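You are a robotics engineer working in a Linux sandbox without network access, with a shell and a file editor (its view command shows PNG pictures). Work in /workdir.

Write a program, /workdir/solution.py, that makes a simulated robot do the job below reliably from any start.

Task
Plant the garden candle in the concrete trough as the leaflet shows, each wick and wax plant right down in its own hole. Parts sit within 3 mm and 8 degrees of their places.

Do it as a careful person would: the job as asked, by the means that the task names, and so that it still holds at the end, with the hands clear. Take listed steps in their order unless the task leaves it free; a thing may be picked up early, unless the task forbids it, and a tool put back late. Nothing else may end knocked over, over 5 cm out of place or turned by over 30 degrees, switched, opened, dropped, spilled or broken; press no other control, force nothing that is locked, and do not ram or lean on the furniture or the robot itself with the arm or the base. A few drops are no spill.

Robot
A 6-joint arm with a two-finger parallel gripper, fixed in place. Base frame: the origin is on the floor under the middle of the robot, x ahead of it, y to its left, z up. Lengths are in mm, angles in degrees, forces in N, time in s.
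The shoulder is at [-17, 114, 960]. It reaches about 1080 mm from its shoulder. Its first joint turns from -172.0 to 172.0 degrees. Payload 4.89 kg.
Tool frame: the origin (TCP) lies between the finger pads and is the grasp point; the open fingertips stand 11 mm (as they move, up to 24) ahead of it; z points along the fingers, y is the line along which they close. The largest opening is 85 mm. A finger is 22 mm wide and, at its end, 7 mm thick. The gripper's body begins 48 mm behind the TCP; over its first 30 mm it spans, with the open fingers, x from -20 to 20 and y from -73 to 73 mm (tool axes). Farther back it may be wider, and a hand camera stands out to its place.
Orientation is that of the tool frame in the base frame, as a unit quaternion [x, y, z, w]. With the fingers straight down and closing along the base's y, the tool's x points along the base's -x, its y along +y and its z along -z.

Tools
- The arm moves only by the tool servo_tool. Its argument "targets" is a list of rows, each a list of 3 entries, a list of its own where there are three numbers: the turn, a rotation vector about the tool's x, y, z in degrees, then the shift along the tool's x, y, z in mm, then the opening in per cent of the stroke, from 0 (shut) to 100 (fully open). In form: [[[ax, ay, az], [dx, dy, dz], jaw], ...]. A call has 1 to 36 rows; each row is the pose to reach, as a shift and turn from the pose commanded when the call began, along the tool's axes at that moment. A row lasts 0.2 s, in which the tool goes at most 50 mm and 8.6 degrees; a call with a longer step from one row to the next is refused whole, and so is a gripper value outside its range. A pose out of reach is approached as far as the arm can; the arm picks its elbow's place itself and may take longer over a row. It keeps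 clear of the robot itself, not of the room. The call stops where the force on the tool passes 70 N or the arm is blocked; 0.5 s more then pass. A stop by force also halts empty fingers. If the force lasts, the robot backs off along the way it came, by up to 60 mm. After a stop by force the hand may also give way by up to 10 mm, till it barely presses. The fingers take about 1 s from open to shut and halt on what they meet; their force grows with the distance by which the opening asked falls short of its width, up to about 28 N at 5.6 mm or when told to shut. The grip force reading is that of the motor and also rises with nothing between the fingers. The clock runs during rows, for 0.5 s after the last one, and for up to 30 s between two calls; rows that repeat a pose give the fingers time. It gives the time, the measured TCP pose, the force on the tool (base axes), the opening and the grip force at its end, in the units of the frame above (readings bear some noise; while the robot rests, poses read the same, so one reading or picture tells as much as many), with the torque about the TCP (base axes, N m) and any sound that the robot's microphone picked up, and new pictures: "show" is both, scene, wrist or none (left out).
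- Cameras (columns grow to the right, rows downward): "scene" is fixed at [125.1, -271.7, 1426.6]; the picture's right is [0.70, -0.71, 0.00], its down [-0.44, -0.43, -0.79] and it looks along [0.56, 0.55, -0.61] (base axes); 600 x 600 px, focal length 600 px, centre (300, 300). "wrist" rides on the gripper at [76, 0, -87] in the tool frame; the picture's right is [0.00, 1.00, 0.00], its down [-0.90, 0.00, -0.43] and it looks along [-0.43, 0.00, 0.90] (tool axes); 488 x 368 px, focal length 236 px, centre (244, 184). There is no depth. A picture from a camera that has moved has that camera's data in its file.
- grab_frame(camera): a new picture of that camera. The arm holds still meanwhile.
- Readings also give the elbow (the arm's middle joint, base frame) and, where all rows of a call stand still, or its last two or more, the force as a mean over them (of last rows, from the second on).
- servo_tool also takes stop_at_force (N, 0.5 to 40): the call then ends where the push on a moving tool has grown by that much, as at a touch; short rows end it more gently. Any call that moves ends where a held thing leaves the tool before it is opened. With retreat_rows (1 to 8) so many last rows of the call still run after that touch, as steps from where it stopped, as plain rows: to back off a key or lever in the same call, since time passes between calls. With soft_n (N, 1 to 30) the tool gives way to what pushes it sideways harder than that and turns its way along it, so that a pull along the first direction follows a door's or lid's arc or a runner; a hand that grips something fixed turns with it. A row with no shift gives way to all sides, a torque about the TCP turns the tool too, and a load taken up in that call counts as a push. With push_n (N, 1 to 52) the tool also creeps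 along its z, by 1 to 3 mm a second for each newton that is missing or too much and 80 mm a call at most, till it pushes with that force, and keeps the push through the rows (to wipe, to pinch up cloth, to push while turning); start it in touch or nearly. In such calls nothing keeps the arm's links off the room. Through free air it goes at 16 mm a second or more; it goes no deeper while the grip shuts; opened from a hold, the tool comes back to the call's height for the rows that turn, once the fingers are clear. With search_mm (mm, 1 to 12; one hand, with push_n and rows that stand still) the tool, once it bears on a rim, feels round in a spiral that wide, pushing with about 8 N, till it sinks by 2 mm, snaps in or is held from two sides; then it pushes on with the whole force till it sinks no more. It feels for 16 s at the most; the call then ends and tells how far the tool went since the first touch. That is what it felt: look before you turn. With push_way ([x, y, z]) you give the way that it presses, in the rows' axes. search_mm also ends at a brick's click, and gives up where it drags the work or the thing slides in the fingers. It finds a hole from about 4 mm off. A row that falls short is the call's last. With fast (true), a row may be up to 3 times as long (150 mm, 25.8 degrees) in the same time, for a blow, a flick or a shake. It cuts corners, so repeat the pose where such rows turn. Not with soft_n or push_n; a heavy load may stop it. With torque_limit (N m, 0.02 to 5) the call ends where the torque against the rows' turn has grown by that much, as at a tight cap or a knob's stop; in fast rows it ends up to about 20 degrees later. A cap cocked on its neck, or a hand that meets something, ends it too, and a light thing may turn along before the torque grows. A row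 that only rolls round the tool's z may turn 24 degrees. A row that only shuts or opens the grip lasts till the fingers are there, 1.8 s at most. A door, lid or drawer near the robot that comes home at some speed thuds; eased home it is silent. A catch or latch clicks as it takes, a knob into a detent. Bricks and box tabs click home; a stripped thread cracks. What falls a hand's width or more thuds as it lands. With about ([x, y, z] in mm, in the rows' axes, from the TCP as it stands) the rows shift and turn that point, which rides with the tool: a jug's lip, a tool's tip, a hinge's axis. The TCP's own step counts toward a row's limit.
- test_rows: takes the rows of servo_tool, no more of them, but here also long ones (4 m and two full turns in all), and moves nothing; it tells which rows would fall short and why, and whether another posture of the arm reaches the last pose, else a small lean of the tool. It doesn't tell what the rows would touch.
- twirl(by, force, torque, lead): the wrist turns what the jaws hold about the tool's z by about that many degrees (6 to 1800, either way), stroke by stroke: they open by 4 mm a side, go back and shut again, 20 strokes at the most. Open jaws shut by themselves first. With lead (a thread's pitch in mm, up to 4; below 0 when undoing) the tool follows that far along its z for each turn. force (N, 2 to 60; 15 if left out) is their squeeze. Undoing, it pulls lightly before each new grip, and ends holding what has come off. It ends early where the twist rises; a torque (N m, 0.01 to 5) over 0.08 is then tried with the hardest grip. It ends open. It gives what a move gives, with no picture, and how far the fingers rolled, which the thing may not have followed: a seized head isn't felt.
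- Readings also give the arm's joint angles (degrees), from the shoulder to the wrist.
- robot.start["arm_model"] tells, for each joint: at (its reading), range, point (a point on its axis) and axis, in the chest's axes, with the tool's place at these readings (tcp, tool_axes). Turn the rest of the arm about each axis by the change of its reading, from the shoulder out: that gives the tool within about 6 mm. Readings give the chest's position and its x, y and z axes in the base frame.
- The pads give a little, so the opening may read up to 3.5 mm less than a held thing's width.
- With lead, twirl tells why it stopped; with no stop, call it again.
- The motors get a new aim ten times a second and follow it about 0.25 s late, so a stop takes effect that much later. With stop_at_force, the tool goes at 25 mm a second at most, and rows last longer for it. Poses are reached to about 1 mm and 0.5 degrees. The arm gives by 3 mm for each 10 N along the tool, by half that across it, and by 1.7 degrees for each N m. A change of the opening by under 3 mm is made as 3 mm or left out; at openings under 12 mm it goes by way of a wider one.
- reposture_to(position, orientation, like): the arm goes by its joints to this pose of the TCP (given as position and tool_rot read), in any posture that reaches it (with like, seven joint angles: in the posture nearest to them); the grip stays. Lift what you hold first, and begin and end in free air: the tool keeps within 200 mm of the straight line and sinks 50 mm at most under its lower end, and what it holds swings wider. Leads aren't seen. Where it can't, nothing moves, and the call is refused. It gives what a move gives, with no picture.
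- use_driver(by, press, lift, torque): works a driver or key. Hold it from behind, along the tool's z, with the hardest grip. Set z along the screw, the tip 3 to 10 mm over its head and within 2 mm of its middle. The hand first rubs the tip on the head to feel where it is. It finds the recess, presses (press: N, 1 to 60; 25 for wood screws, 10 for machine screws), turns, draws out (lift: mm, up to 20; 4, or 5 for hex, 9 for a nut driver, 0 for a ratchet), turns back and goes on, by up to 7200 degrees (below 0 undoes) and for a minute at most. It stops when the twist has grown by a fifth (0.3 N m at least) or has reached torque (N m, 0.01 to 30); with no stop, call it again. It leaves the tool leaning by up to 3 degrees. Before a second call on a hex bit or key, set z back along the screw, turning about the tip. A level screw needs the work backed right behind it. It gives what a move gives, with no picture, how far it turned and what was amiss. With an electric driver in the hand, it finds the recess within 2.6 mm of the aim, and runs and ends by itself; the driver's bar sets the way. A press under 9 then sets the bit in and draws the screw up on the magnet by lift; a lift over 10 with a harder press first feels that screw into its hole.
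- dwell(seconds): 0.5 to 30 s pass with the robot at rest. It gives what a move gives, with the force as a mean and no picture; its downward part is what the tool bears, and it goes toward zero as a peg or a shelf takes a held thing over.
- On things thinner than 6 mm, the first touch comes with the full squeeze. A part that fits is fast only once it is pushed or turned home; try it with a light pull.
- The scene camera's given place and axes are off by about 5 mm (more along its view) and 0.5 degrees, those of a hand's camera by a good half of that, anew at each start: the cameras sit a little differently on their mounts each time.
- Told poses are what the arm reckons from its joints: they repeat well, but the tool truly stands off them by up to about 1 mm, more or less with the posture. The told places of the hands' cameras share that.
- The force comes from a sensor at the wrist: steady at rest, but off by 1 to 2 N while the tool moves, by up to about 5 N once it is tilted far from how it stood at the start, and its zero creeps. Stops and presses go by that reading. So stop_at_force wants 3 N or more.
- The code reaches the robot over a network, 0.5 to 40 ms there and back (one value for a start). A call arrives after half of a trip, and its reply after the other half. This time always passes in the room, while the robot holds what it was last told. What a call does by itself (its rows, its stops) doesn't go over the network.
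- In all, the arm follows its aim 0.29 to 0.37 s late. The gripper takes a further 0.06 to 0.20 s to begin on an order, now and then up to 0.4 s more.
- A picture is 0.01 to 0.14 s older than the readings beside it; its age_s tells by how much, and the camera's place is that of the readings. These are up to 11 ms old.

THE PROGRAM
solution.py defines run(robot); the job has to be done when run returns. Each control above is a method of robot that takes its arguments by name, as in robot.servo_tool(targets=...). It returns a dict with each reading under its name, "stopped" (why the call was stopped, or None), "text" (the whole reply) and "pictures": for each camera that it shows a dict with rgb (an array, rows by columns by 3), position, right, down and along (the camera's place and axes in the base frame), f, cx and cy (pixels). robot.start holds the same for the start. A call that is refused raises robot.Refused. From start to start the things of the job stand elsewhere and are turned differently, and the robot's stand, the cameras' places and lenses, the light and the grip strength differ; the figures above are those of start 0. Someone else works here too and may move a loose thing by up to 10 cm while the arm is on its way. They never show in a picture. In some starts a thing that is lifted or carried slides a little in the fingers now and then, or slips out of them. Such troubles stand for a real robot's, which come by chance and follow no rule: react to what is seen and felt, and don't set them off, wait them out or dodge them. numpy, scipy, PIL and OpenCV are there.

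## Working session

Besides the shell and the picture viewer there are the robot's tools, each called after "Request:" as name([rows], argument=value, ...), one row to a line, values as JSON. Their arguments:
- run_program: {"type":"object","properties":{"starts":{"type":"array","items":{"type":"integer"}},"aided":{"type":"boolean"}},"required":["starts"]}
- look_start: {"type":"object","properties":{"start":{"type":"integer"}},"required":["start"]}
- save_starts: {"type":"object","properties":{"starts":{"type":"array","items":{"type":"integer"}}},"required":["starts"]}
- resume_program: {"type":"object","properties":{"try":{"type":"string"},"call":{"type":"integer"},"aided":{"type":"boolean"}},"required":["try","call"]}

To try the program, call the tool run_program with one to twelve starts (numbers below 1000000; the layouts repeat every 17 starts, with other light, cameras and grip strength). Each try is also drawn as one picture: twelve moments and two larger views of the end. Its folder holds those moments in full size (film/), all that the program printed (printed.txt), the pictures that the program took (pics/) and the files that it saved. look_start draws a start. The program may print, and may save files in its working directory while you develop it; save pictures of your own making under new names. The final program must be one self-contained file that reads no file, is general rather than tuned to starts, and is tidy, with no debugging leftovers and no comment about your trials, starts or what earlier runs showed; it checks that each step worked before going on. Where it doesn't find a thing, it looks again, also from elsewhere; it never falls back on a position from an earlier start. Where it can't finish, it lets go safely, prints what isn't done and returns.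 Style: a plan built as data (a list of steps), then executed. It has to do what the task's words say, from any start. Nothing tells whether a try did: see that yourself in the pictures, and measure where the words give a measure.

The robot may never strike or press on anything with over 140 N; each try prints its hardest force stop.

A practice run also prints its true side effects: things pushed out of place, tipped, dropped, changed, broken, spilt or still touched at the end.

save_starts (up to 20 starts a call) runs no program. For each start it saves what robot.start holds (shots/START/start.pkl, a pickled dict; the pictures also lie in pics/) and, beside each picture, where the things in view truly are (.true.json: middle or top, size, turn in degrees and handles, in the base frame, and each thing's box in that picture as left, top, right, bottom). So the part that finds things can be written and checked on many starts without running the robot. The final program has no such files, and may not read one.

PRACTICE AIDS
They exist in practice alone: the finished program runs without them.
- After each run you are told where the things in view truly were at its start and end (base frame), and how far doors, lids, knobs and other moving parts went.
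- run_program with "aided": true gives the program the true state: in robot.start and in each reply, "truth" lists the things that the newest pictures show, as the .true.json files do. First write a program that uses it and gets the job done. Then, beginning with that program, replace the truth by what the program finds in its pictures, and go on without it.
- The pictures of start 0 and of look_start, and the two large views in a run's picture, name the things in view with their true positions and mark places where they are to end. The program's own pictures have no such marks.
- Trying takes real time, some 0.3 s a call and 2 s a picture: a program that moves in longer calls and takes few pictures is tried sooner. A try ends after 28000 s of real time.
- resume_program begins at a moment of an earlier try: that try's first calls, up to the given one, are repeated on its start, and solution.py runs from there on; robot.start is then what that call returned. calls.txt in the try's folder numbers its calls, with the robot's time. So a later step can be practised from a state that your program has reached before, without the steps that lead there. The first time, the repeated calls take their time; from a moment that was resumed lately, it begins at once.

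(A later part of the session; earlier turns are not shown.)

```bash
cd /workdir && cat dev/p0_head.py dev/p1_geom.py dev/p3_arm.py
```

```text
import copy
import functools
import itertools

import cv2
import numpy as np
from scipy.optimize import least_squares
from scipy.spatial.transform import Rotation


# ---------------------------------------------------------------- geometry

UP = np.array([0.0, 0.0, 1.0])


def unit(v):
    v = np.asarray(v, float)
    return v / np.maximum(np.linalg.norm(v, axis=-1, keepdims=True), 1e-9)


def turn(axis, degrees):
    """Rotation matrices about a unit axis, for one angle or an array of them."""
    vectors = np.radians(np.asarray(degrees, float))[..., None] * np.asarray(axis, float)
    flat = Rotation.from_rotvec(vectors.reshape(-1, 3)).as_matrix()
    return flat.reshape(vectors.shape[:-1] + (3, 3))


def heading(azimuth, tilt=90.0):
    """Unit vectors that lean from the vertical by tilt, toward azimuth."""
    a, t = np.broadcast_arrays(np.radians(azimuth), np.radians(tilt))
    return np.stack([np.sin(t) * np.cos(a), np.sin(t) * np.sin(a), np.cos(t)], -1)


def angle_between(a, b):
    return np.degrees(np.arccos(np.clip(np.sum(unit(a) * unit(b), -1), -1, 1)))


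def frame_about(axis):
    """A frame whose z is axis and whose y is level."""
    y = np.cross(UP, axis)
    y = unit(y) if np.linalg.norm(y) > 1e-6 else np.array([0.0, 1.0, 0.0])
    return np.stack([np.cross(y, axis), y, axis], 1)


def swing(a, b):
    """The smallest rotation that takes direction a to direction b."""
    return turn(unit(np.cross(a, b)), angle_between(a, b))


class Kinematics:
    """The arm in its elbow-up posture; all methods take arrays of poses."""

    LOW = np.array([-168.0, -92.0, 12.0, -62.0, 18.0, -171.0])
    HIGH = np.array([168.0, 109.0, 150.0, 269.0, 162.0, 171.0])

    def __init__(self, start):
        model = start["arm_model"]
        point, axis = np.array(model["point"]), np.array(model["axis"])
        side = axis[1]
        flat = point - np.outer((point - point[0]) @ side, side)
        self.base = point[0] + np.array(start["chest position"])
        self.upper = np.linalg.norm(flat[3] - flat[0])
        self.fore = np.linalg.norm(flat[4] - flat[3])
        self.offset = (point[5] - point[0]) @ side
        self.wrist = abs((point[6] - point[5]) @ axis[5])
        self.hand = abs((np.array(model["tcp"]) - point[5]) @ axis[6])

    def inverse(self, p, R):
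        """Joint angles; not finite where the pose is out of reach."""
        x, z = R[..., 0], R[..., 2]
        w = p - self.hand * z - self.base
        with np.errstate(invalid="ignore"):
            q1 = np.degrees(np.arctan2(w[..., 1], w[..., 0])
                            - np.arcsin(self.offset / np.hypot(w[..., 0], w[..., 1])))
            out, side = heading(q1), heading(q1 + 90)
            u = unit(np.cross(z, side))
            v = w - self.wrist * u
            r, h = np.sum(v * out, -1), v[..., 2]
            q3 = np.arccos((r * r + h * h - self.upper ** 2 - self.fore ** 2)
                           / (2 * self.upper * self.fore))
        q2 = np.arctan2(r, h) - np.arctan2(self.fore * np.sin(q3), self.upper + self.fore * np.cos(q3))
        q4 = q2 + q3 + np.arctan2(u[..., 2], np.sum(u * out, -1))
        q5 = np.arccos(np.clip(np.sum(z * side, -1), -1, 1))
        q6 = np.arctan2(-np.sum(x * np.cross(z, u), -1), -np.sum(x * u, -1))
        return np.concatenate([q1[..., None], np.degrees(np.stack([q2, q3, q4, q5, q6], -1))], -1)

    def allowed(self, q):
        with np.errstate(invalid="ignore"):
            return np.all((q >= self.LOW) & (q <= self.HIGH), -1)

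    def links(self, q):
        """Elbow, end of the forearm, the wrist's two directions and its middle."""
        q1, q2, q3, q4 = np.moveaxis(q[..., :4], -1, 0)
        side = heading(q1 + 90)
        elbow = self.base + self.upper * heading(q1, q2)
        end = elbow + self.fore * heading(q1, q2 + q3)
        u = heading(q1, q2 + q3 - q4 + 90)
        return elbow, end, side, u, end + self.offset * side + self.wrist * u

    def forward(self, q):
        _, _, side, u, middle = self.links(q)
        q5, q6 = np.radians(q[..., 4:5]), np.radians(q[..., 5:6])
        z = np.sin(q5) * np.cross(side, u) + np.cos(q5) * side
        x = -u * np.cos(q6) - np.cross(z, u) * np.sin(q6)
        return middle + self.hand * z, np.stack([x, np.cross(z, x), z], -1)

    def balls(self, q):
        """Centres and radii of balls that cover the forearm and the wrist."""
        elbow, end, side, u, middle = self.links(q)
        centres = [middle - k * u for k in (25, 55, 85, 118)]
        centres += [end + k * side for k in (60, 100)]
        centres += [end + k * (elbow - end) for k in (-0.02, 0.08, 0.2, 0.32, 0.45, 0.6, 0.8)]
        return np.stack(centres, -2), np.array([52.0] * 4 + [60.0] * 2 + [68.0] * 7)


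CAMERA_AT = np.array([76.0, 0.0, -87.0])
CAMERA_SLANT = 25.4
STROKE = 85.0


def fingertip(opening):
    """How far the fingertips stand ahead of the TCP at this opening."""
    return np.sqrt(57.5 ** 2 - (opening / 2 - 5.6) ** 2) - 33.0


@functools.lru_cache(maxsize=None)
def hand_balls(opening):
    """Rows x, y, z, radius (tool frame) of balls that cover the hand."""
    half, tip = opening / 2, fingertip(opening)
    finger = [(x, half + 3.5, tip - z, 3.7) for x in (-7.5, -2.5, 2.5, 7.5)
              for z in (3.5, 8.5, 14, 20, 27, 34)]
    finger += [(x, half + y, tip - 0.7, 0.7) for x in (-10.3, -5, 0, 5, 10.3) for y in (0.7, 6.3)]
    finger += [(x, half + 8.5, tip - z, 4.5) for x in (-3.8, 3.8) for z in (10, 16, 22, 29, 36)]
    knuckle = np.array([half + 25.5, tip - 51])
    crank = np.array([min(63.0, 53 + 0.3 * opening), -66 - 0.26 * opening])
    hinge = np.array([half + 7.5, tip - 44.5])
    for k in np.linspace(0, 1, 5):
        finger += [(x, *(knuckle + k * (crank - knuckle)), 7.5) for x in (-7, 7)]
        finger += [(x, *(hinge + k * (np.array([13.2, -77.5]) - hinge)), 7.5) for x in (-13, 13)]
    finger += [(x, *(knuckle + hinge) / 2, 7.5) for x in (-7, 7)]
    finger += [(0, 24, -80, 21), (0, 11, -64, 18)]
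    balls = finger + [(x, -y, z, r) for x, y, z, r in finger]
    balls += [(28 * np.cos(a), 28 * np.sin(a), -110, 11) for a in np.arange(12) * np.pi / 6]
    balls += [(0, 0, z, 41) for z in (-135, -160, -185, -210, -240, -262)]
    balls += [(x, y, z, 8) for x, z in ((84, -90), (90, -101), (72, -96), (77, -108)) for y in (-7, 7)]
    balls += [(x, y, z, 8) for x, z in ((-49, -90), (-49, -115), (-37, -90)) for y in (-9, 9)]
    balls += [(50, 0, -116, 10), (62, 0, -110, 10)]
    return np.array(balls, float)


class Box:
    def __init__(self, centre, R, half):
        self.centre, self.R, self.half = np.array(centre, float), R, np.array(half, float)
        self.bounds = self.centre + np.outer([-1, 1], np.abs(R) @ self.half)

    def distance(self, points):
        d = np.abs((points - self.centre) @ self.R) - self.half
        return np.linalg.norm(np.maximum(d, 0), axis=-1) + np.minimum(d.max(-1), 0)

    def entry(self, origin, rays):
        """How far each ray runs before it meets the box (inf where it misses)."""
        o, d = (origin - self.centre) @ self.R, rays @ self.R
        d = np.where(np.abs(d) < 1e-9, 1e-9, d)
        a, b = (-self.half - o) / d, (self.half - o) / d
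        near, far = np.minimum(a, b).max(-1), np.maximum(a, b).min(-1)
        return np.where((near < far) & (far > 0), near, np.inf)


# ---------------------------------------------------------------- the arm

class Trouble(Exception):
    """A step did not come out as planned."""


class Lost(Trouble):
    """A part is nowhere to be seen."""


class Arm:
    """Moves the tool through poses given in the base frame."""

    def __init__(self, robot):
        self.robot = robot
        self.kin = Kinematics(robot.start)
        self.opening = min(STROKE, robot.start["width"])
        self.note(robot.start)

    def note(self, reply):
        self.reply, self.clock = reply, reply["clock"]
        self.p = np.array(reply["position"], float)
        self.R = Rotation.from_quat(reply["tool_rot"]).as_matrix()
        self.q = np.delete(np.array(reply["joint angles"], float), 2)
        self.width = reply["width"]
        self.force = np.array(reply["ft_force"], float)
        return reply

    def send(self, poses, **options):
        jaw = float(np.clip(100 * self.opening / STROKE, 0, 100))
        rows = [[Rotation.from_matrix(self.R.T @ R).as_rotvec(degrees=True).tolist(),
                 (self.R.T @ (p - self.p)).tolist(), jaw] for p, R in poses]
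        return self.note(self.robot.servo_tool(targets=rows, **options))

    def follow(self, poses, show=False, **options):
        """Runs through close-spaced poses; false if the robot stopped on the way."""
        poses = poses + poses[-1:] * show
        while poses:
            count = 1
            while count < min(len(poses), 36) and (poses[count][1] * self.R).sum() > -0.85:
                count += 1
            now, poses = poses[:count], poses[count:]
            if self.send(now, **options, **({"show": "wrist"} if show and not poses else {}))["stopped"]:
                return False
        return True

    def still(self, rows):
        return [(self.p, self.R)] * rows

    def push(self, newtons, poses, **options):
        """Presses straight down while running through the poses."""
        self.send(poses, push_n=newtons, push_way=(-UP @ self.R).tolist(), **options)

    def line(self, p, R=None, step=25.0):
        """Poses on the straight way to p and R."""
        R = self.R if R is None else R
        vector = Rotation.from_matrix(self.R.T @ R).as_rotvec()
        count = int(max(np.linalg.norm(p - self.p) / step, np.degrees(np.linalg.norm(vector)) / 6)) + 1
        return [(self.p + k * (p - self.p), self.R @ Rotation.from_rotvec(k * vector).as_matrix())
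                for k in np.arange(1, count + 1) / count]

    def sweep(self, corners, pace=1.0):
        """Poses along straight lines in joint space, slower at the corners."""
        poses = []
        for a, b in zip(corners, corners[1:]):
            p, R = self.kin.forward(np.linspace(a, b, 41))
            shifts = np.linalg.norm(np.diff(p, axis=0), axis=1) / 44
            turns = Rotation.from_matrix(R[:-1].transpose(0, 2, 1) @ R[1:]).magnitude() / np.radians(7.8)
            cost = np.concatenate([[0], np.cumsum(np.maximum(shifts, turns) / pace + 1e-6)])
            count = int(cost[-1] + 1) + 1
            marks = np.cumsum(np.r_[0.5, np.ones(count - 2), 0.5])
            share = np.interp(marks / marks[-1] * cost[-1], cost, np.linspace(0, 1, 41))
            poses += list(zip(*self.kin.forward(a + share[:, None] * (b - a))))
        return poses

    def grip(self, opening, show=False):
        self.opening = opening
        self.follow(self.still(1), show)
```

```bash
cd /workdir && cat dev/p2_view.py dev/p4_fix.py
```

```text
# ---------------------------------------------------------------- pictures

TABLE = 740.0

# Hue, half-width of hue, least and most saturation, with the table top as grey.
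COLOURS = {
    "paper": (40, 45, 0.038, 0.115), "wax": (42, 25, 0.095, 0.235), "stem": (42, 40, 0.06, 0.26),
    "wood": (37, 7, 0.22, 0.5), "blue": (218, 15, 0.25, 1), "rose": (342, 24, 0.12, 0.4),
    "brown": (23, 7.5, 0.36, 0.68), "dark green": (130, 16, 0.2, 1), "light green": (98, 15, 0.25, 1),
    "purple": (273, 28, 0.2, 1), "orange": (22, 10, 0.55, 1), "pink": (342, 17, 0.22, 1),
    "teal": (175, 20, 0.25, 1), "yellow": (47, 9, 0.5, 1),
}
PLANT_COLOURS = ("dark green", "light green", "purple", "orange", "pink", "teal", "yellow")


class Camera:
    """What has been learnt about the hand's camera: its colour cast and its seat."""

    def __init__(self):
        self.gains = np.ones(3, "f4")
        self.mount = np.zeros(6)

    def balance(self, views):
        """Takes the commonest pale colour at table height as grey."""
        x, y = np.meshgrid(np.arange(560, 900, 8), np.arange(-150, 690, 8))
        points = np.stack([x, y, np.full(x.shape, TABLE)], -1)
        found = []
        for view in views:
            rgb, seen = view.sample(cv2.blur(view.rgb, (5, 5)), points)
            low, high = rgb.min(-1), rgb.max(-1)
            found.append(rgb[(seen > 0.9) & (low > 0.75 * high) & (high > 60) & (high < 240)])
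        ratios = np.concatenate(found)
        ratios = ratios / ratios[:, 1:2]
        grey = np.percentile(ratios, [[30], [50], [70]], axis=0)[:, 0].diagonal()
        for _ in range(5):
            grey = ratios[np.linalg.norm(ratios - grey, axis=1) < 0.025].mean(0)
        self.gains = (1 / grey).astype("f4")


class View:
    """One picture of the hand's camera."""

    def __init__(self, reply, camera):
        picture = reply["pictures"]["wrist"]
        self.camera, self.time = camera, reply["clock"] - picture.get("age_s", 0)
        self.posture = np.delete(reply["joint angles"], 2)
        self.rgb = picture["rgb"].astype("f4")
        self.f, self.middle = picture["f"], np.array([picture["cx"], picture["cy"]]) - 0.5
        self.told_at = np.array(picture["position"], float)
        self.told_axes = np.stack([picture["right"], picture["down"], picture["along"]], 1)
        self.seat(np.zeros(6))
        self.free = self.beside_hand(reply)
        self.seat(camera.mount)
        self.layers = {}

    def seat(self, mount):
        self.at = self.told_at + self.told_axes @ mount[:3]
        self.axes = self.told_axes @ Rotation.from_rotvec(mount[3:], degrees=True).as_matrix()

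    def shifted(self, offset):
        """The same picture, as if the camera had stood elsewhere."""
        view = copy.copy(self)
        view.at = self.at + offset
        return view

    def beside_hand(self, reply):
        """1 where the picture shows something other than the hand."""
        balls = hand_balls(round(min(reply["width"], STROKE)))
        R = Rotation.from_quat(reply["tool_rot"]).as_matrix()
        pixels, depths = self.project(reply["position"] + balls[:, :3] @ R.T)
        free = np.ones(self.rgb.shape[:2], "f4")
        for pixel, depth, radius in zip(pixels, depths, balls[:, 3]):
            if depth > 30:
                cv2.circle(free, tuple(int(c) for c in pixel), int((radius + 3) * self.f / depth), 0, -1)
        return free

    def project(self, points):
        local = (points - self.at) @ self.axes
        depth = np.maximum(local[..., 2], 1.0)
        return self.middle + self.f * local[..., :2] / depth[..., None], depth

    def rays(self, pixels):
        flat = (np.asarray(pixels, float) - self.middle) / self.f
        return unit(flat @ self.axes[:, :2].T + self.axes[:, 2])

    def sample(self, image, points):
        """An image's values at a 2D array of points, and whether each point is in view."""
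        pixels = np.clip(self.project(points)[0], -9, 9999).astype("f4")
        return [cv2.remap(source, pixels, None, cv2.INTER_LINEAR) for source in (image, self.free)]

    def hsv(self):
        return cv2.cvtColor(cv2.GaussianBlur(self.rgb, (0, 0), 0.7) * self.camera.gains, cv2.COLOR_RGB2HSV)

    def layer(self, *colours):
        """1 where the picture has one of these colours."""
        if colours not in self.layers:
            hue, saturation, value = np.moveaxis(self.hsv, -1, 0)
            mask = np.zeros(hue.shape, bool)
            for colour in colours:
                middle, half, least, most = COLOURS[colour]
                mask |= ((np.abs((hue - middle + 180) % 360 - 180) < half) & (value > 22)
                         & (saturation > least) & (saturation <= most))
                if colour in ("paper", "wax", "stem"):
                    mask |= (self.rgb[..., :2].min(-1) > 251) & (saturation < most)
            self.layers[colours] = mask
        return self.layers[colours].astype("f4")


# ---------------------------------------------------------------- things that stand about

class Fixture:
    """A thing of known size with a rectangular face of one colour.

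    top is the height of that face. Seen from outside a side, the colour ends at height near.
    """

    YAWS = np.arange(0, 180, 6)
    OPEN_BACK = False

    def __init__(self, name, colour, size, top, near=TABLE):
        self.name, self.colour, self.top, self.near = name, colour, top, near
        self.half = np.array(size) / 2
        self.pose = None

    def place(self, local, pose=None):
        """From the thing's own frame to the base frame."""
        x, y, yaw = self.pose if pose is None else pose
        return np.asarray(local, float) @ turn(UP, yaw).T + [x, y, 0]

    def block(self, centre, half):
        return Box(self.place(centre), turn(UP, self.pose[2]), half)

    def solids(self):
        return [self.block([0, 0, (TABLE + self.top) / 2], [*self.half, (self.top - TABLE) / 2])]

    def outline(self, eye):
        """Points on the face's border as seen from eye, and the way outward (own frame)."""
        points, normals = [], []
        for k, sign in itertools.product((0, 1), (-1, 1)):
            normal, along = sign * np.eye(3)[k], np.eye(3)[1 - k]
            z = self.near if eye @ normal > self.half[k] else self.top
            for t in np.linspace(-0.85, 0.85, int(self.half[1 - k] / 7)):
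                points.append(normal * self.half[k] + t * self.half[1 - k] * along + z * UP)
                normals.append(normal)
        return np.array(points), np.array(normals)

    def guesses(self, views, low, high, count):
        """Poses at which a rectangle of the thing's size fits the colour best."""
        cell = 4.0
        x, y = np.meshgrid(np.arange(low[0], high[0], cell), np.arange(low[1], high[1], cell))
        points = np.stack([x, y, np.full(x.shape, self.top)], -1)
        total, weight = np.zeros((2,) + x.shape, "f4")
        for view in views:
            value, seen = view.sample(view.layer(self.colour), points)
            seen *= 1 - view.sample(view.layer(*self.hidden_by()), points)[0]
            total += seen * (2 * value - 1)
            weight += seen
        vote = total / np.maximum(weight, 1)
        reach = int(np.linalg.norm(self.half + 16) / cell)
        offsets = np.stack(np.meshgrid(*[cell * np.arange(-reach, reach + 1)] * 2), -1)
        scores = []
        for yaw in self.YAWS:
            local = offsets @ turn(UP, yaw)[:2, :2]
            out = (np.abs(local) - self.half).max(-1)
            inside, ring = out < 0, (out > 2) & (out < 14)
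            if self.OPEN_BACK:
                ring &= local[..., 1] < self.half[1]
            kernel = (inside / inside.sum() - ring / ring.sum()).astype("f4") / 2
            scores.append(cv2.filter2D(vote, -1, kernel, borderType=cv2.BORDER_CONSTANT))
        best, yaws = np.max(scores, 0), self.YAWS[np.argmax(scores, 0)]
        for _ in range(count):
            k = np.unravel_index(best.argmax(), best.shape)
            if best[k] < 0.2:
                return
            yield np.array([x[k], y[k], yaws[k]], float)
            best[np.hypot(x - x[k], y - y[k]) < 0.8 * self.half.max()] = 0

    def hidden_by(self):
        return PLANT_COLOURS if self.colour in ("wax", "wood") else ()

    def edges(self, views, pose, span, screens):
        """Points on the border, the way outward and how far out the colour really ends."""
        steps = np.linspace(-span, span, 25)
        rows, looked = [], 0
        for view in views:
            R = turn(UP, pose[2])
            points, normals = self.outline((view.at - [*pose[:2], 0]) @ R)
            points, normals = self.place(points, pose), normals @ R.T
            lines = points[:, None] + steps[:, None] * normals[:, None]
            value, seen = view.sample(view.layer(self.colour), lines)
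            seen = (seen - view.sample(view.layer(*self.hidden_by()), lines)[0]).min(1) > 0.9
            rays, ranges = unit(points - view.at), np.linalg.norm(points - view.at, axis=1)
            seen &= (rays[:, 2] < -0.45) & (ranges < 650)
            for screen in screens:
                seen &= screen.entry(view.at, rays) > ranges
            good = seen & (value[:, :3].mean(1) > 0.8) & (value[:, -3:].mean(1) < 0.2)
            rows.append(np.c_[points, normals, span * (2 * value.mean(1) - 1)][good])
            looked += seen.sum()
        return np.concatenate(rows), looked

    def refine(self, views, pose, others):
        """The pose that fits the edges, at how many points they fit, and how many were looked at."""
        screens = [solid for other in others if other is not self for solid in other.solids()]
        for span in (14, 10, 7):
            rows, looked = self.edges(views, pose, span, screens)
            arms, normals, offsets = rows[:, :2] - pose[:2], rows[:, 3:5], rows[:, 6]
            A = np.c_[normals, np.radians(arms[:, 0] * normals[:, 1] - arms[:, 1] * normals[:, 0])]
            fit = least_squares(lambda d: np.r_[A @ d - offsets, 0.3 * d], np.zeros(3), loss="soft_l1")
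            pose = pose + fit.x
        return pose, np.sum(np.abs(fit.fun[:-3]) < 3.5), looked

    def locate(self, views, low, high, others):
        """Searches a region for the thing, beside the others; false if it isn't there."""
        taken = [solid for other in others if other is not self for solid in other.solids()]
        found = []
        for guess in self.guesses(views, low, high, 8):
            if all(solid.distance(np.r_[guess[:2], TABLE + 10]) > 10 for solid in taken):
                pose, count, looked = self.refine(views, guess, others)
                if count > max(0.35 * looked, 12):
                    found.append((count ** 2 / looked, pose))
        if found:
            self.pose = max(found, key=lambda item: item[0])[1]
        return bool(found)


class Leaflet(Fixture):
    """A card that leans back; it is found by the blank strip along its foot."""

    YAWS = np.arange(-135, -44, 3)
    OPEN_BACK = True
    HEIGHT = 292.0
    LEAN = turn([1.0, 0, 0], -25)

    def __init__(self, name):
        super().__init__(name, "paper", (420, 28), TABLE)

    def on_face(self, x, up, behind=0.0):
        return np.array([0, -self.half[1], TABLE]) + self.LEAN @ [x, behind, up]

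    def outline(self, eye):
        points = [self.on_face(x, 0) for x in np.linspace(-200, 200, 21)]
        normals = [(0, -1, 0)] * len(points)
        for side, up in itertools.product((-1, 1), range(20, 200, 20)):
            points.append(self.on_face(side * self.half[0], up))
            normals.append((side, 0, 0))
        return np.array(points), np.array(normals, float)

    def solids(self):
        centre = self.place(self.on_face(0, self.HEIGHT / 2, 30))
        return [Box(centre, turn(UP, self.pose[2]) @ self.LEAN, [self.half[0] + 3, 33, self.HEIGHT / 2 + 5])]


class Trough(Fixture):
    """The concrete trough. Its own x runs to the right as seen from the label, which is at -y."""

    WAX = 781.0
    RIM = 786.0

    def __init__(self, holes):
        super().__init__("trough", "wax", (238, 108), self.WAX, self.RIM)
        self.holes = np.array([(x, y, self.WAX) for x, y in holes])

    def solids(self):
        mid = (TABLE + self.RIM) / 2
        body = self.block([0, 0, (TABLE + self.WAX) / 2], [125, 60, (self.WAX - TABLE) / 2])
        return ([body] + [self.block([0, y, mid], [125, 3, mid - TABLE]) for y in (-57, 57)]
                + [self.block([x, 0, mid], [3, 60, mid - TABLE]) for x in (-122, 122)])

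    def hole(self, spot):
        return self.place([*spot, self.WAX])

    @staticmethod
    def dark_disc(view, point):
        """The middle of the empty hole that a view shows near point, or None."""
        if angle_between(view.at - point, UP) > 52:
            return None
        u, v = np.meshgrid(*[np.arange(-18, 18.1, 0.4)] * 2)
        points = point + np.stack([u, v, 0 * u], -1)
        grey, seen = view.sample(view.rgb.mean(-1), points)
        wax = view.sample(view.layer("wax"), points)[0] * seen
        ground = cv2.morphologyEx(grey, cv2.MORPH_CLOSE, cv2.getStructuringElement(cv2.MORPH_ELLIPSE, (35, 35)))
        dark = np.clip((0.8 - grey / np.maximum(ground, 1)) / 0.25, 0, 1)
        middle = np.zeros(2)
        for radius in (10, 8, 6.5, 6.5):
            away = np.hypot(u - middle[0], v - middle[1])
            weight = dark * (away < radius)
            if weight.sum() < 60:
                return None
            middle = np.array([(weight * u).sum(), (weight * v).sum()]) / weight.sum()
        ring = (away > 7) & (away < 9)
        width = 0.8 * np.sqrt(weight.sum() / np.pi)
        if 6.5 < width < 10.5 and wax[ring].mean() > 0.85 and dark[ring].mean() < 0.05:
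            return point + [*middle, 0]
        return None

    def sightings(self, views, pose):
        """Rows of view, hole (own frame) and where that view shows it."""
        found = [(view, hole, self.dark_disc(view, self.place(hole, pose)))
                 for view in views for hole in self.holes]
        return [row for row in found if row[2] is not None]

    def locate(self, views, low, high, others):
        before = self.pose
        if not super().locate(views, low, high, others):
            return False
        both = [self.pose, self.pose + [0, 0, 180]]
        if before is None:
            self.pose = max(both, key=lambda pose: len(self.sightings(views, pose)))
        else:
            self.pose = max(both, key=lambda pose: np.cos(np.radians(pose[2] - before[2])))
        return True

    def settle(self, views):
        """Corrects the pose by the empty holes; tells how many were seen."""
        rows = self.sightings(views, self.pose)
        if rows:
            holes, seen = np.array([row[1] for row in rows]), np.array([row[2] for row in rows])
            start = self.pose

            def misfit(pose):
                return np.r_[(self.place(holes, pose) - seen)[:, :2].ravel(), (pose - start) * [0.02, 0.02, 0.5]]

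            self.pose = least_squares(misfit, start, loss="soft_l1", f_scale=0.4).x
        return len(rows)

    def calibrate(self, views, camera):
        """Finds how the camera sits on its mount from the holes; tells the misfit in pixels."""
        for _ in range(3):
            rows = [(view, hole, view.project(point)[0]) for view, hole, point in self.sightings(views, self.pose)]
            if len(rows) < 12:
                return np.inf

            def misfit(x):
                for view in views:
                    view.seat(x[:6])
                errors = [view.project(self.place(hole, x[6:]))[0] - pixel for view, hole, pixel in rows]
                return np.r_[np.ravel(errors), x[:3] / 8, x[3:6] / 1.2]

            x = least_squares(misfit, np.r_[camera.mount, self.pose], loss="soft_l1", f_scale=0.4).x
            error = np.sqrt(np.mean(misfit(x) ** 2))
            camera.mount, self.pose = x[:6], x[6:]
        return error


def table_edges(views):
    """The x of the table's front edge, where grey begins, and the y of its dark left edge."""
    x, y = np.meshgrid(np.arange(280.0, 1000, 2), np.arange(0.0, 950, 2))
    points = np.stack([x, y, np.full(x.shape, TABLE)], -1)
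    grey, count, groove, grooves = np.zeros((4,) + x.shape)
    for view in views:
        pale, seen = view.sample((view.hsv[..., 1] < 0.07).astype("f4"), points)
        grey += pale * seen
        count += seen
        light = np.log(view.sample(view.hsv[..., 2], points)[0] + 5)
        whole = np.minimum(np.roll(seen, 10, 0), np.roll(seen, -10, 0)) * pale > 0.9
        groove += whole * (np.minimum(np.roll(light, 10, 0), np.roll(light, -10, 0)) - light)
        grooves += whole
    near = y[:, 0] < 650
    share = grey[near].sum(0) / np.maximum(count[near].sum(0), 1)
    front = x[0, np.argmax(np.convolve(share, [1] * 10 + [-1] * 10, "same")[15:-15]) + 15]
    top = (x[0] > front + 20) & (x[0] < front + 420)
    depth = groove[:, top].sum(1) / (grooves[:, top].sum(1) + 100)
    return front, y[np.argmax(depth * (y[:, 0] > 600)), 0]
```

```bash
cd /workdir && cat dev/p5_part.py
```

```text
# ---------------------------------------------------------------- wicks and wax plants

STEM, STEM_RADIUS = 13.0, 3.8
AROUND = heading(np.arange(0, 360, 22.5))


class Shape:
    """A body of revolution, given as (height above the foot, radius) rows."""

    def __init__(self, rows):
        self.rows = np.array(rows, float)
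        self.points = np.concatenate([radius * AROUND + z * UP for z, radius in self.rows])
        self.radius, self.top = self.rows[:, 1].max(), self.rows[-1, 0]
        corners = np.vstack([[self.rows[0, 0], 0], self.rows, [self.top, 0]])
        self.normals = unit(np.diff(corners, axis=0) @ [[0, 1], [-1, 0]])
        self.offsets = np.sum(self.normals * corners[1:], 1)

    def grown(self, margin):
        return Shape(self.rows + np.c_[np.linspace(-margin, margin, len(self.rows)), np.full(len(self.rows), margin)])

    def distance(self, local):
        """For points given as (height, distance from the axis)."""
        return (local @ self.normals.T - self.offsets).max(-1)


def scaled(rows, radius):
    return Shape([(z, share * radius) for z, share in rows])


class Kind:
    """outline is what a picture shows and hull what a finger meets. grips are the heights at which
    the sides are straight, rests the tilts at which it lies still, depth how far it enters its hole."""

    def __init__(self, radius, outline, hull, grips, rests, depth=STEM):
        self.outline, self.hull = scaled(outline, radius), scaled(hull, radius)
        self.width = 2 * radius - 0.7
        self.grips, self.rests, self.depth = grips, rests, depth


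def rosette(radius):
    return Kind(radius, [(13.2, 0.77), (25, 0.92), (31, 0.78), (40.3, 0.33)],
                [(13, 0.82), (19, 1), (27, 1), (39, 0.38)], [23], [48, 90, 135])


BLOOM = Kind(17, [(13.3, 0.78), (26, 0.87), (32, 0.63), (39, 0.2)],
             [(13, 0.82), (19, 1), (27, 1), (39, 0.38)], [23], [62, 90, 131])
ROUND = Kind(17, [(14, 0.78), (21, 0.96), (36, 0.93), (45, 0.45)],
             [(13, 0.78), (20, 1), (33, 1), (48, 0.38)], [27], [90, 121])
TALL = Kind(12, [(14, 0.78), (21, 0.87), (65.5, 0.85), (69, 0.53)],
            [(13, 0.85), (19, 1), (62, 1), (71, 0.45)], [38, 52], [90])
WICK = Kind(4, [(0, 0.85), (52, 0.85)], [(z, 1) for z in (0, 13, 26, 39, 52)], [37, 28], [90], depth=15)


class Part:
    """A wick or a plant. foot is the end that goes into the hole; axis points away from it."""

    STALK = Shape([(0, STEM_RADIUS), (STEM, STEM_RADIUS)])

    def __init__(self, name, colour, kind, spot):
        self.name, self.colour, self.kind, self.spot = name, colour, kind, spot
        self.outline, self.hull = kind.outline, kind.hull
        self.has_stem = self.hull.rows[0, 0] > 0
        self.points = np.concatenate([self.hull.points, self.STALK.points])
        heights = np.linspace(self.outline.rows[0, 0], self.outline.top)
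        self.middle = np.average(heights, weights=np.interp(heights, *self.outline.rows.T) ** 2)
        self.reach = self.hull.top / 2 + 10
        self.foot = self.axis = self.last_seen = None
        self.drift, self.time = np.zeros(3), 0.0
        self.planted = False

    def put(self, foot, axis):
        """Notes that the part lies still in this pose; None stands for unknown."""
        self.foot, self.axis, self.drift = foot, axis, np.zeros(3)

    @property
    def centre(self):
        return self.foot + self.middle * self.axis

    @property
    def bounds(self):
        ends = self.foot + np.outer([0, self.hull.top], self.axis)
        return np.array([ends.min(0) - self.hull.radius, ends.max(0) + self.hull.radius])

    def advance(self, time):
        """Carries the pose on to this time; it changes only for a part that creeps."""
        self.foot, self.time = self.foot + (time - self.time) * self.drift, time

    def keeping_pace(self, views):
        """The views as a camera that crept along with the part would have had them."""
        return [view.shifted((self.time - view.time) * self.drift) for view in views]

    def measure_drift(self, first, second):
        """Sets how fast the part creeps, from two pictures taken from one place."""
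        offsets = np.stack(np.meshgrid(*[np.arange(-60.0, 61)] * 2, 0), -1)[:, :, 0]
        near = np.linalg.norm(offsets, axis=-1) < self.reach + 12
        points = self.centre + (first.time - self.time) * self.drift + offsets
        (a, seen_a), (b, seen_b) = (view.sample(view.layer(self.colour), points) for view in (first, second))
        a, b = (mask * near * seen_a * seen_b for mask in (a, b))
        shift = np.tensordot(b / (b.sum() + 1) - a / (a.sum() + 1), offsets)
        drift = shift / (second.time - first.time)
        self.drift = drift * (0.6 < np.linalg.norm(drift) < 6)

    def lowest(self, axis):
        """How far the part reaches below its foot when it points along axis."""
        z, radius = np.vstack([self.hull.rows, self.STALK.rows]).T
        return np.max(radius * np.hypot(*axis[:2]) - z * axis[2])

    def distance(self, points):
        along = (points - self.foot) @ self.axis
        across = np.linalg.norm(points - self.foot - along[..., None] * self.axis, axis=-1)
        local = np.stack([along, across], -1)
        return np.minimum(self.hull.distance(local), self.STALK.distance(local))

    def guesses(self, views, solids, decoys, region, around):
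        """Places where several views agree on a spot of the part's colour and size, the likeliest first."""
        spots, points = [], []
        for view in views:
            size = self.outline.radius * view.f * -view.axes[2, 2] / (view.at[2] - TABLE - 20)
            layer = view.layer(self.colour) * view.free
            spot = cv2.GaussianBlur(layer, (0, 0), 0.45 * size) - 1.2 * cv2.GaussianBlur(layer, (0, 0), 1.6 * size)
            spots.append(spot)
            peaks = np.argwhere((spot > 0.15) & (spot >= cv2.dilate(spot, np.ones((5, 5)))))
            rays = view.rays(peaks[:, ::-1])
            rays = rays[rays[:, 2] < -0.3]
            for z in np.arange(TABLE + min(self.outline.radius, 11), TABLE + 85, 3):
                points.append(view.at + rays * (z - view.at[2]) / rays[:, 2:])
        points = np.concatenate(points)
        points = points[np.all((points[:, :2] > region[0] + 5) & (points[:, :2] < region[1]), 1)][:30000]
        if not len(points):
            return
        total, count = np.zeros((2, len(points)))
        for view, spot in zip(views, spots):
            value, seen = (a[0] for a in view.sample(spot, points[None]))
            rays, ranges = unit(points - view.at), np.linalg.norm(points - view.at, axis=1)
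            for solid in solids:
                seen *= solid.entry(view.at, rays) > ranges
            for decoy in decoys:
                value *= np.where(np.isfinite(decoy.entry(view.at, rays)), 0.3, 1)
            total += seen * (np.maximum(value, 0) - 0.1)
            count += seen
        scores = total / (count + 0.7) - 0.0006 * (points[:, 2] - TABLE)
        scores *= (scores > 0.03) / (1 + np.sum((points[:, :2] - around) ** 2, 1) / 350 ** 2)
        while scores.max() > 0:
            best = points[scores.argmax()]
            yield best
            scores[np.linalg.norm(points - best, axis=1) < 30] = 0


class Sighting:
    """Cut-outs of several views round a part, to compare with its outline."""

    CELLS = 52
    WAYS = np.radians(np.arange(0, 360, 15))

    def __init__(self, part, views, centre, axis, solids, decoys):
        self.part = part
        self.cell = 2 * part.reach / self.CELLS + 0.2
        fine = (np.arange(2 * self.CELLS) - self.CELLS + 0.5) * self.cell / 2
        fine = np.stack(np.meshgrid(fine, fine), -1).astype("f4")
        self.grid = self.shrink(fine)
        rows = [self.cut(view, fine, centre, axis, solids, decoys) for view in views]
        self.eyes, self.frames, self.body, self.stem, self.weight, self.plain = map(np.array, zip(*rows))
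        self.ranges = np.linalg.norm(self.eyes - centre, axis=1)
        self.floor = max([solid.bounds[1, 2] for solid in solids if solid.bounds[1, 2] < TABLE + 45
                          and solid.distance(np.r_[centre[:2], TABLE + 5]) < 0], default=-np.inf)

    def shrink(self, image):
        small = cv2.resize(image, (self.CELLS, self.CELLS), interpolation=cv2.INTER_AREA)
        return small.reshape(self.CELLS ** 2, *image.shape[2:])

    def cut(self, view, fine, centre, axis, solids, decoys):
        part = self.part
        frame = frame_about(unit(centre - view.at))
        points = centre + fine @ frame[:, :2].T
        body, seen = view.sample(view.layer(part.colour), points)
        others = np.maximum(view.sample(view.layer(*PLANT_COLOURS), points)[0] - body, 0)
        pale = view.sample(view.layer("stem"), points)[0]
        pale = cv2.morphologyEx(pale, cv2.MORPH_OPEN, np.ones((4, 4)))
        body, weight = self.shrink(body), self.shrink(seen * (1 - others))
        rays = unit(centre + self.grid @ frame[:, :2].T - view.at)
        depth = np.linalg.norm(centre - view.at)
        if axis is not None:
            slant, toward = rays @ axis, centre - view.at
            along = (rays @ toward * slant - toward @ axis) / np.maximum(1 - slant ** 2, 0.02)
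            depth = rays @ toward + slant * np.clip(along, -part.middle, part.outline.top - part.middle)
        plain = np.ones(len(rays))
        for solid in solids:
            entry = solid.entry(view.at, rays)
            weight = weight * (entry > depth - 2)
            plain *= ~np.isfinite(entry) | (solid.bounds[1, 2] < TABLE + 30)
        for decoy in decoys:
            weight = weight * (1 - body * np.isfinite(decoy.entry(view.at, rays)))
        return view.at, frame, body, self.shrink(pale), weight, plain

    def cover(self, shape, foot, axis):
        """How far each cell of each cut-out is covered by the shape."""
        points = foot + np.concatenate([np.outer([0, shape.top], axis), shape.points @ frame_about(axis).T])
        if axis[2] > 0.94:
            points[:, 2] = np.maximum(points[:, 2], self.floor)
        local = (points - self.eyes[:, None]) @ self.frames
        flat = (self.ranges[:, None, None] * local[..., :2] / local[..., 2:]).astype("f4")
        run = flat[:, 1] - flat[:, 0]
        angles = np.arctan2(run[:, 1], run[:, 0])[:, None] + self.WAYS
        ways = np.stack([np.cos(angles), np.sin(angles)], -1).astype("f4")
        support = (ways @ flat[:, 2:].transpose(0, 2, 1)).max(-1, keepdims=True)
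        outside = (ways @ self.grid.T - support).max(1)
        return np.clip(0.5 - outside / (1.6 * self.cell), 0, 1)

    def draw(self, centre, axis):
        foot = centre - self.part.middle * axis
        body = self.cover(self.part.outline, foot, axis)
        if not self.part.has_stem:
            return body, 0 * body
        stem = self.cover(Part.STALK, foot, axis)
        facing = unit(self.eyes - foot - STEM * axis) @ axis
        front = np.clip(0.5 - facing / 0.1, 0, 1)[:, None]
        return body * (1 - front * stem), stem * (1 - (1 - front) * body)

    def misfit(self, centre, axis):
        body, stem = self.draw(centre, axis)
        pale = np.maximum(self.plain, body) * self.part.has_stem
        return np.concatenate([(body - self.body) * self.weight, (stem - self.stem) * self.weight * pale], 1).ravel()

    def overlaps(self, centre, axis):
        """For each view, how well outline and colour agree (0 to 1), and how much of the outline is seen."""
        body = self.draw(centre, axis)[0]
        near = self.cover(self.part.outline.grown(5), centre - self.part.middle * axis, axis)
        both = (np.minimum(body, self.body) * self.weight).sum(1)
        either = (np.maximum(body, self.body * near) * self.weight).sum(1)
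        return both / (either + 1), (body * self.weight).sum(1) / (body.sum(1) + 1)

    def fit(self, centre, axis, free=5):
        """The nearest pose that fits best, and its cost. Of x, y, z and the two tilts, so many are free."""
        frame = frame_about(axis)
        stiffness = np.where(np.arange(5) < free, [0.03, 0.03, 0.03, 0.02, 0.02], 99)

        def pose(x):
            return centre + x[:3], unit(frame @ [x[3] / 25, x[4] / 25, 1])

        def misfit(x):
            middle, way = pose(x)
            gap = middle[2] - self.part.middle * way[2] - self.part.lowest(way) - TABLE
            return np.r_[self.misfit(middle, way), stiffness * x, 1.5 * min(gap, 0)]

        x, errors = np.zeros(5), misfit(np.zeros(5))
        for _ in range(14):
            J = np.stack([misfit(x + d) - errors for d in 0.4 * np.eye(5)], 1) / 0.4
            step = -np.linalg.solve(J.T @ J, J.T @ errors)
            tries = [(x + k * step, misfit(x + k * step)) for k in (1, 2.5, 6)]
            better, new = min(tries, key=lambda item: item[1] @ item[1])
            if new @ new > errors @ errors - 0.02:
                break
            x, errors = better, new
        return *pose(x), errors @ errors

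    def fit_upright(self, centre):
        """A wick's height is hard to see, but it stands either down in a hole or on top."""
        part = self.part
        if part.has_stem:
            return self.fit(centre, UP, free=3)
        down, on_top = (self.fit(np.r_[centre[:2], max(z, TABLE) + part.middle], UP, free=2)
                        for z in (self.floor - part.kind.depth, self.floor))
        return down if down[2] < 1.4 * on_top[2] else on_top

    def blob(self, centre):
        """The point at which the cut-outs agree that the colour is centred."""
        colour = self.body * self.weight * (np.linalg.norm(self.grid, axis=1) < self.part.reach + 3)
        middles = colour @ self.grid / (colour.sum(1, keepdims=True) + 1)
        trust = np.minimum(colour.sum(1) / 40, 1)[:, None, None]
        rows = (trust * self.frames[:, :, :2].transpose(0, 2, 1)).reshape(-1, 3)
        return centre + np.linalg.solve(rows.T @ rows + 0.02 * np.eye(3), rows.T @ (trust[:, 0] * middles).ravel())

    def search(self, guess, known=None):
        """The best upright fit and the best of all others; known is an axis to try at the guess itself."""
        centre = self.blob(guess)
        k = np.arange(140)
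        axes = heading(137.508 * k, np.degrees(np.arccos(1 - (2 * k + 1) / len(k))))
        axes = axes if self.part.has_stem else axes[:len(k) // 2]
        costs = np.array([np.sum(self.misfit(centre, axis) ** 2) for axis in axes])
        fits = [] if known is None else [self.fit(guess, known)]
        for _ in range(5):
            axis = axes[costs.argmin()]
            fits.append(self.fit(centre, axis))
            costs[angle_between(axes, axis) < 40] = np.inf
        uprights = [self.fit_upright(start) for start in (centre, guess)]
        return [min(some, key=lambda fit: fit[2]) for some in (uprights, fits)]
```

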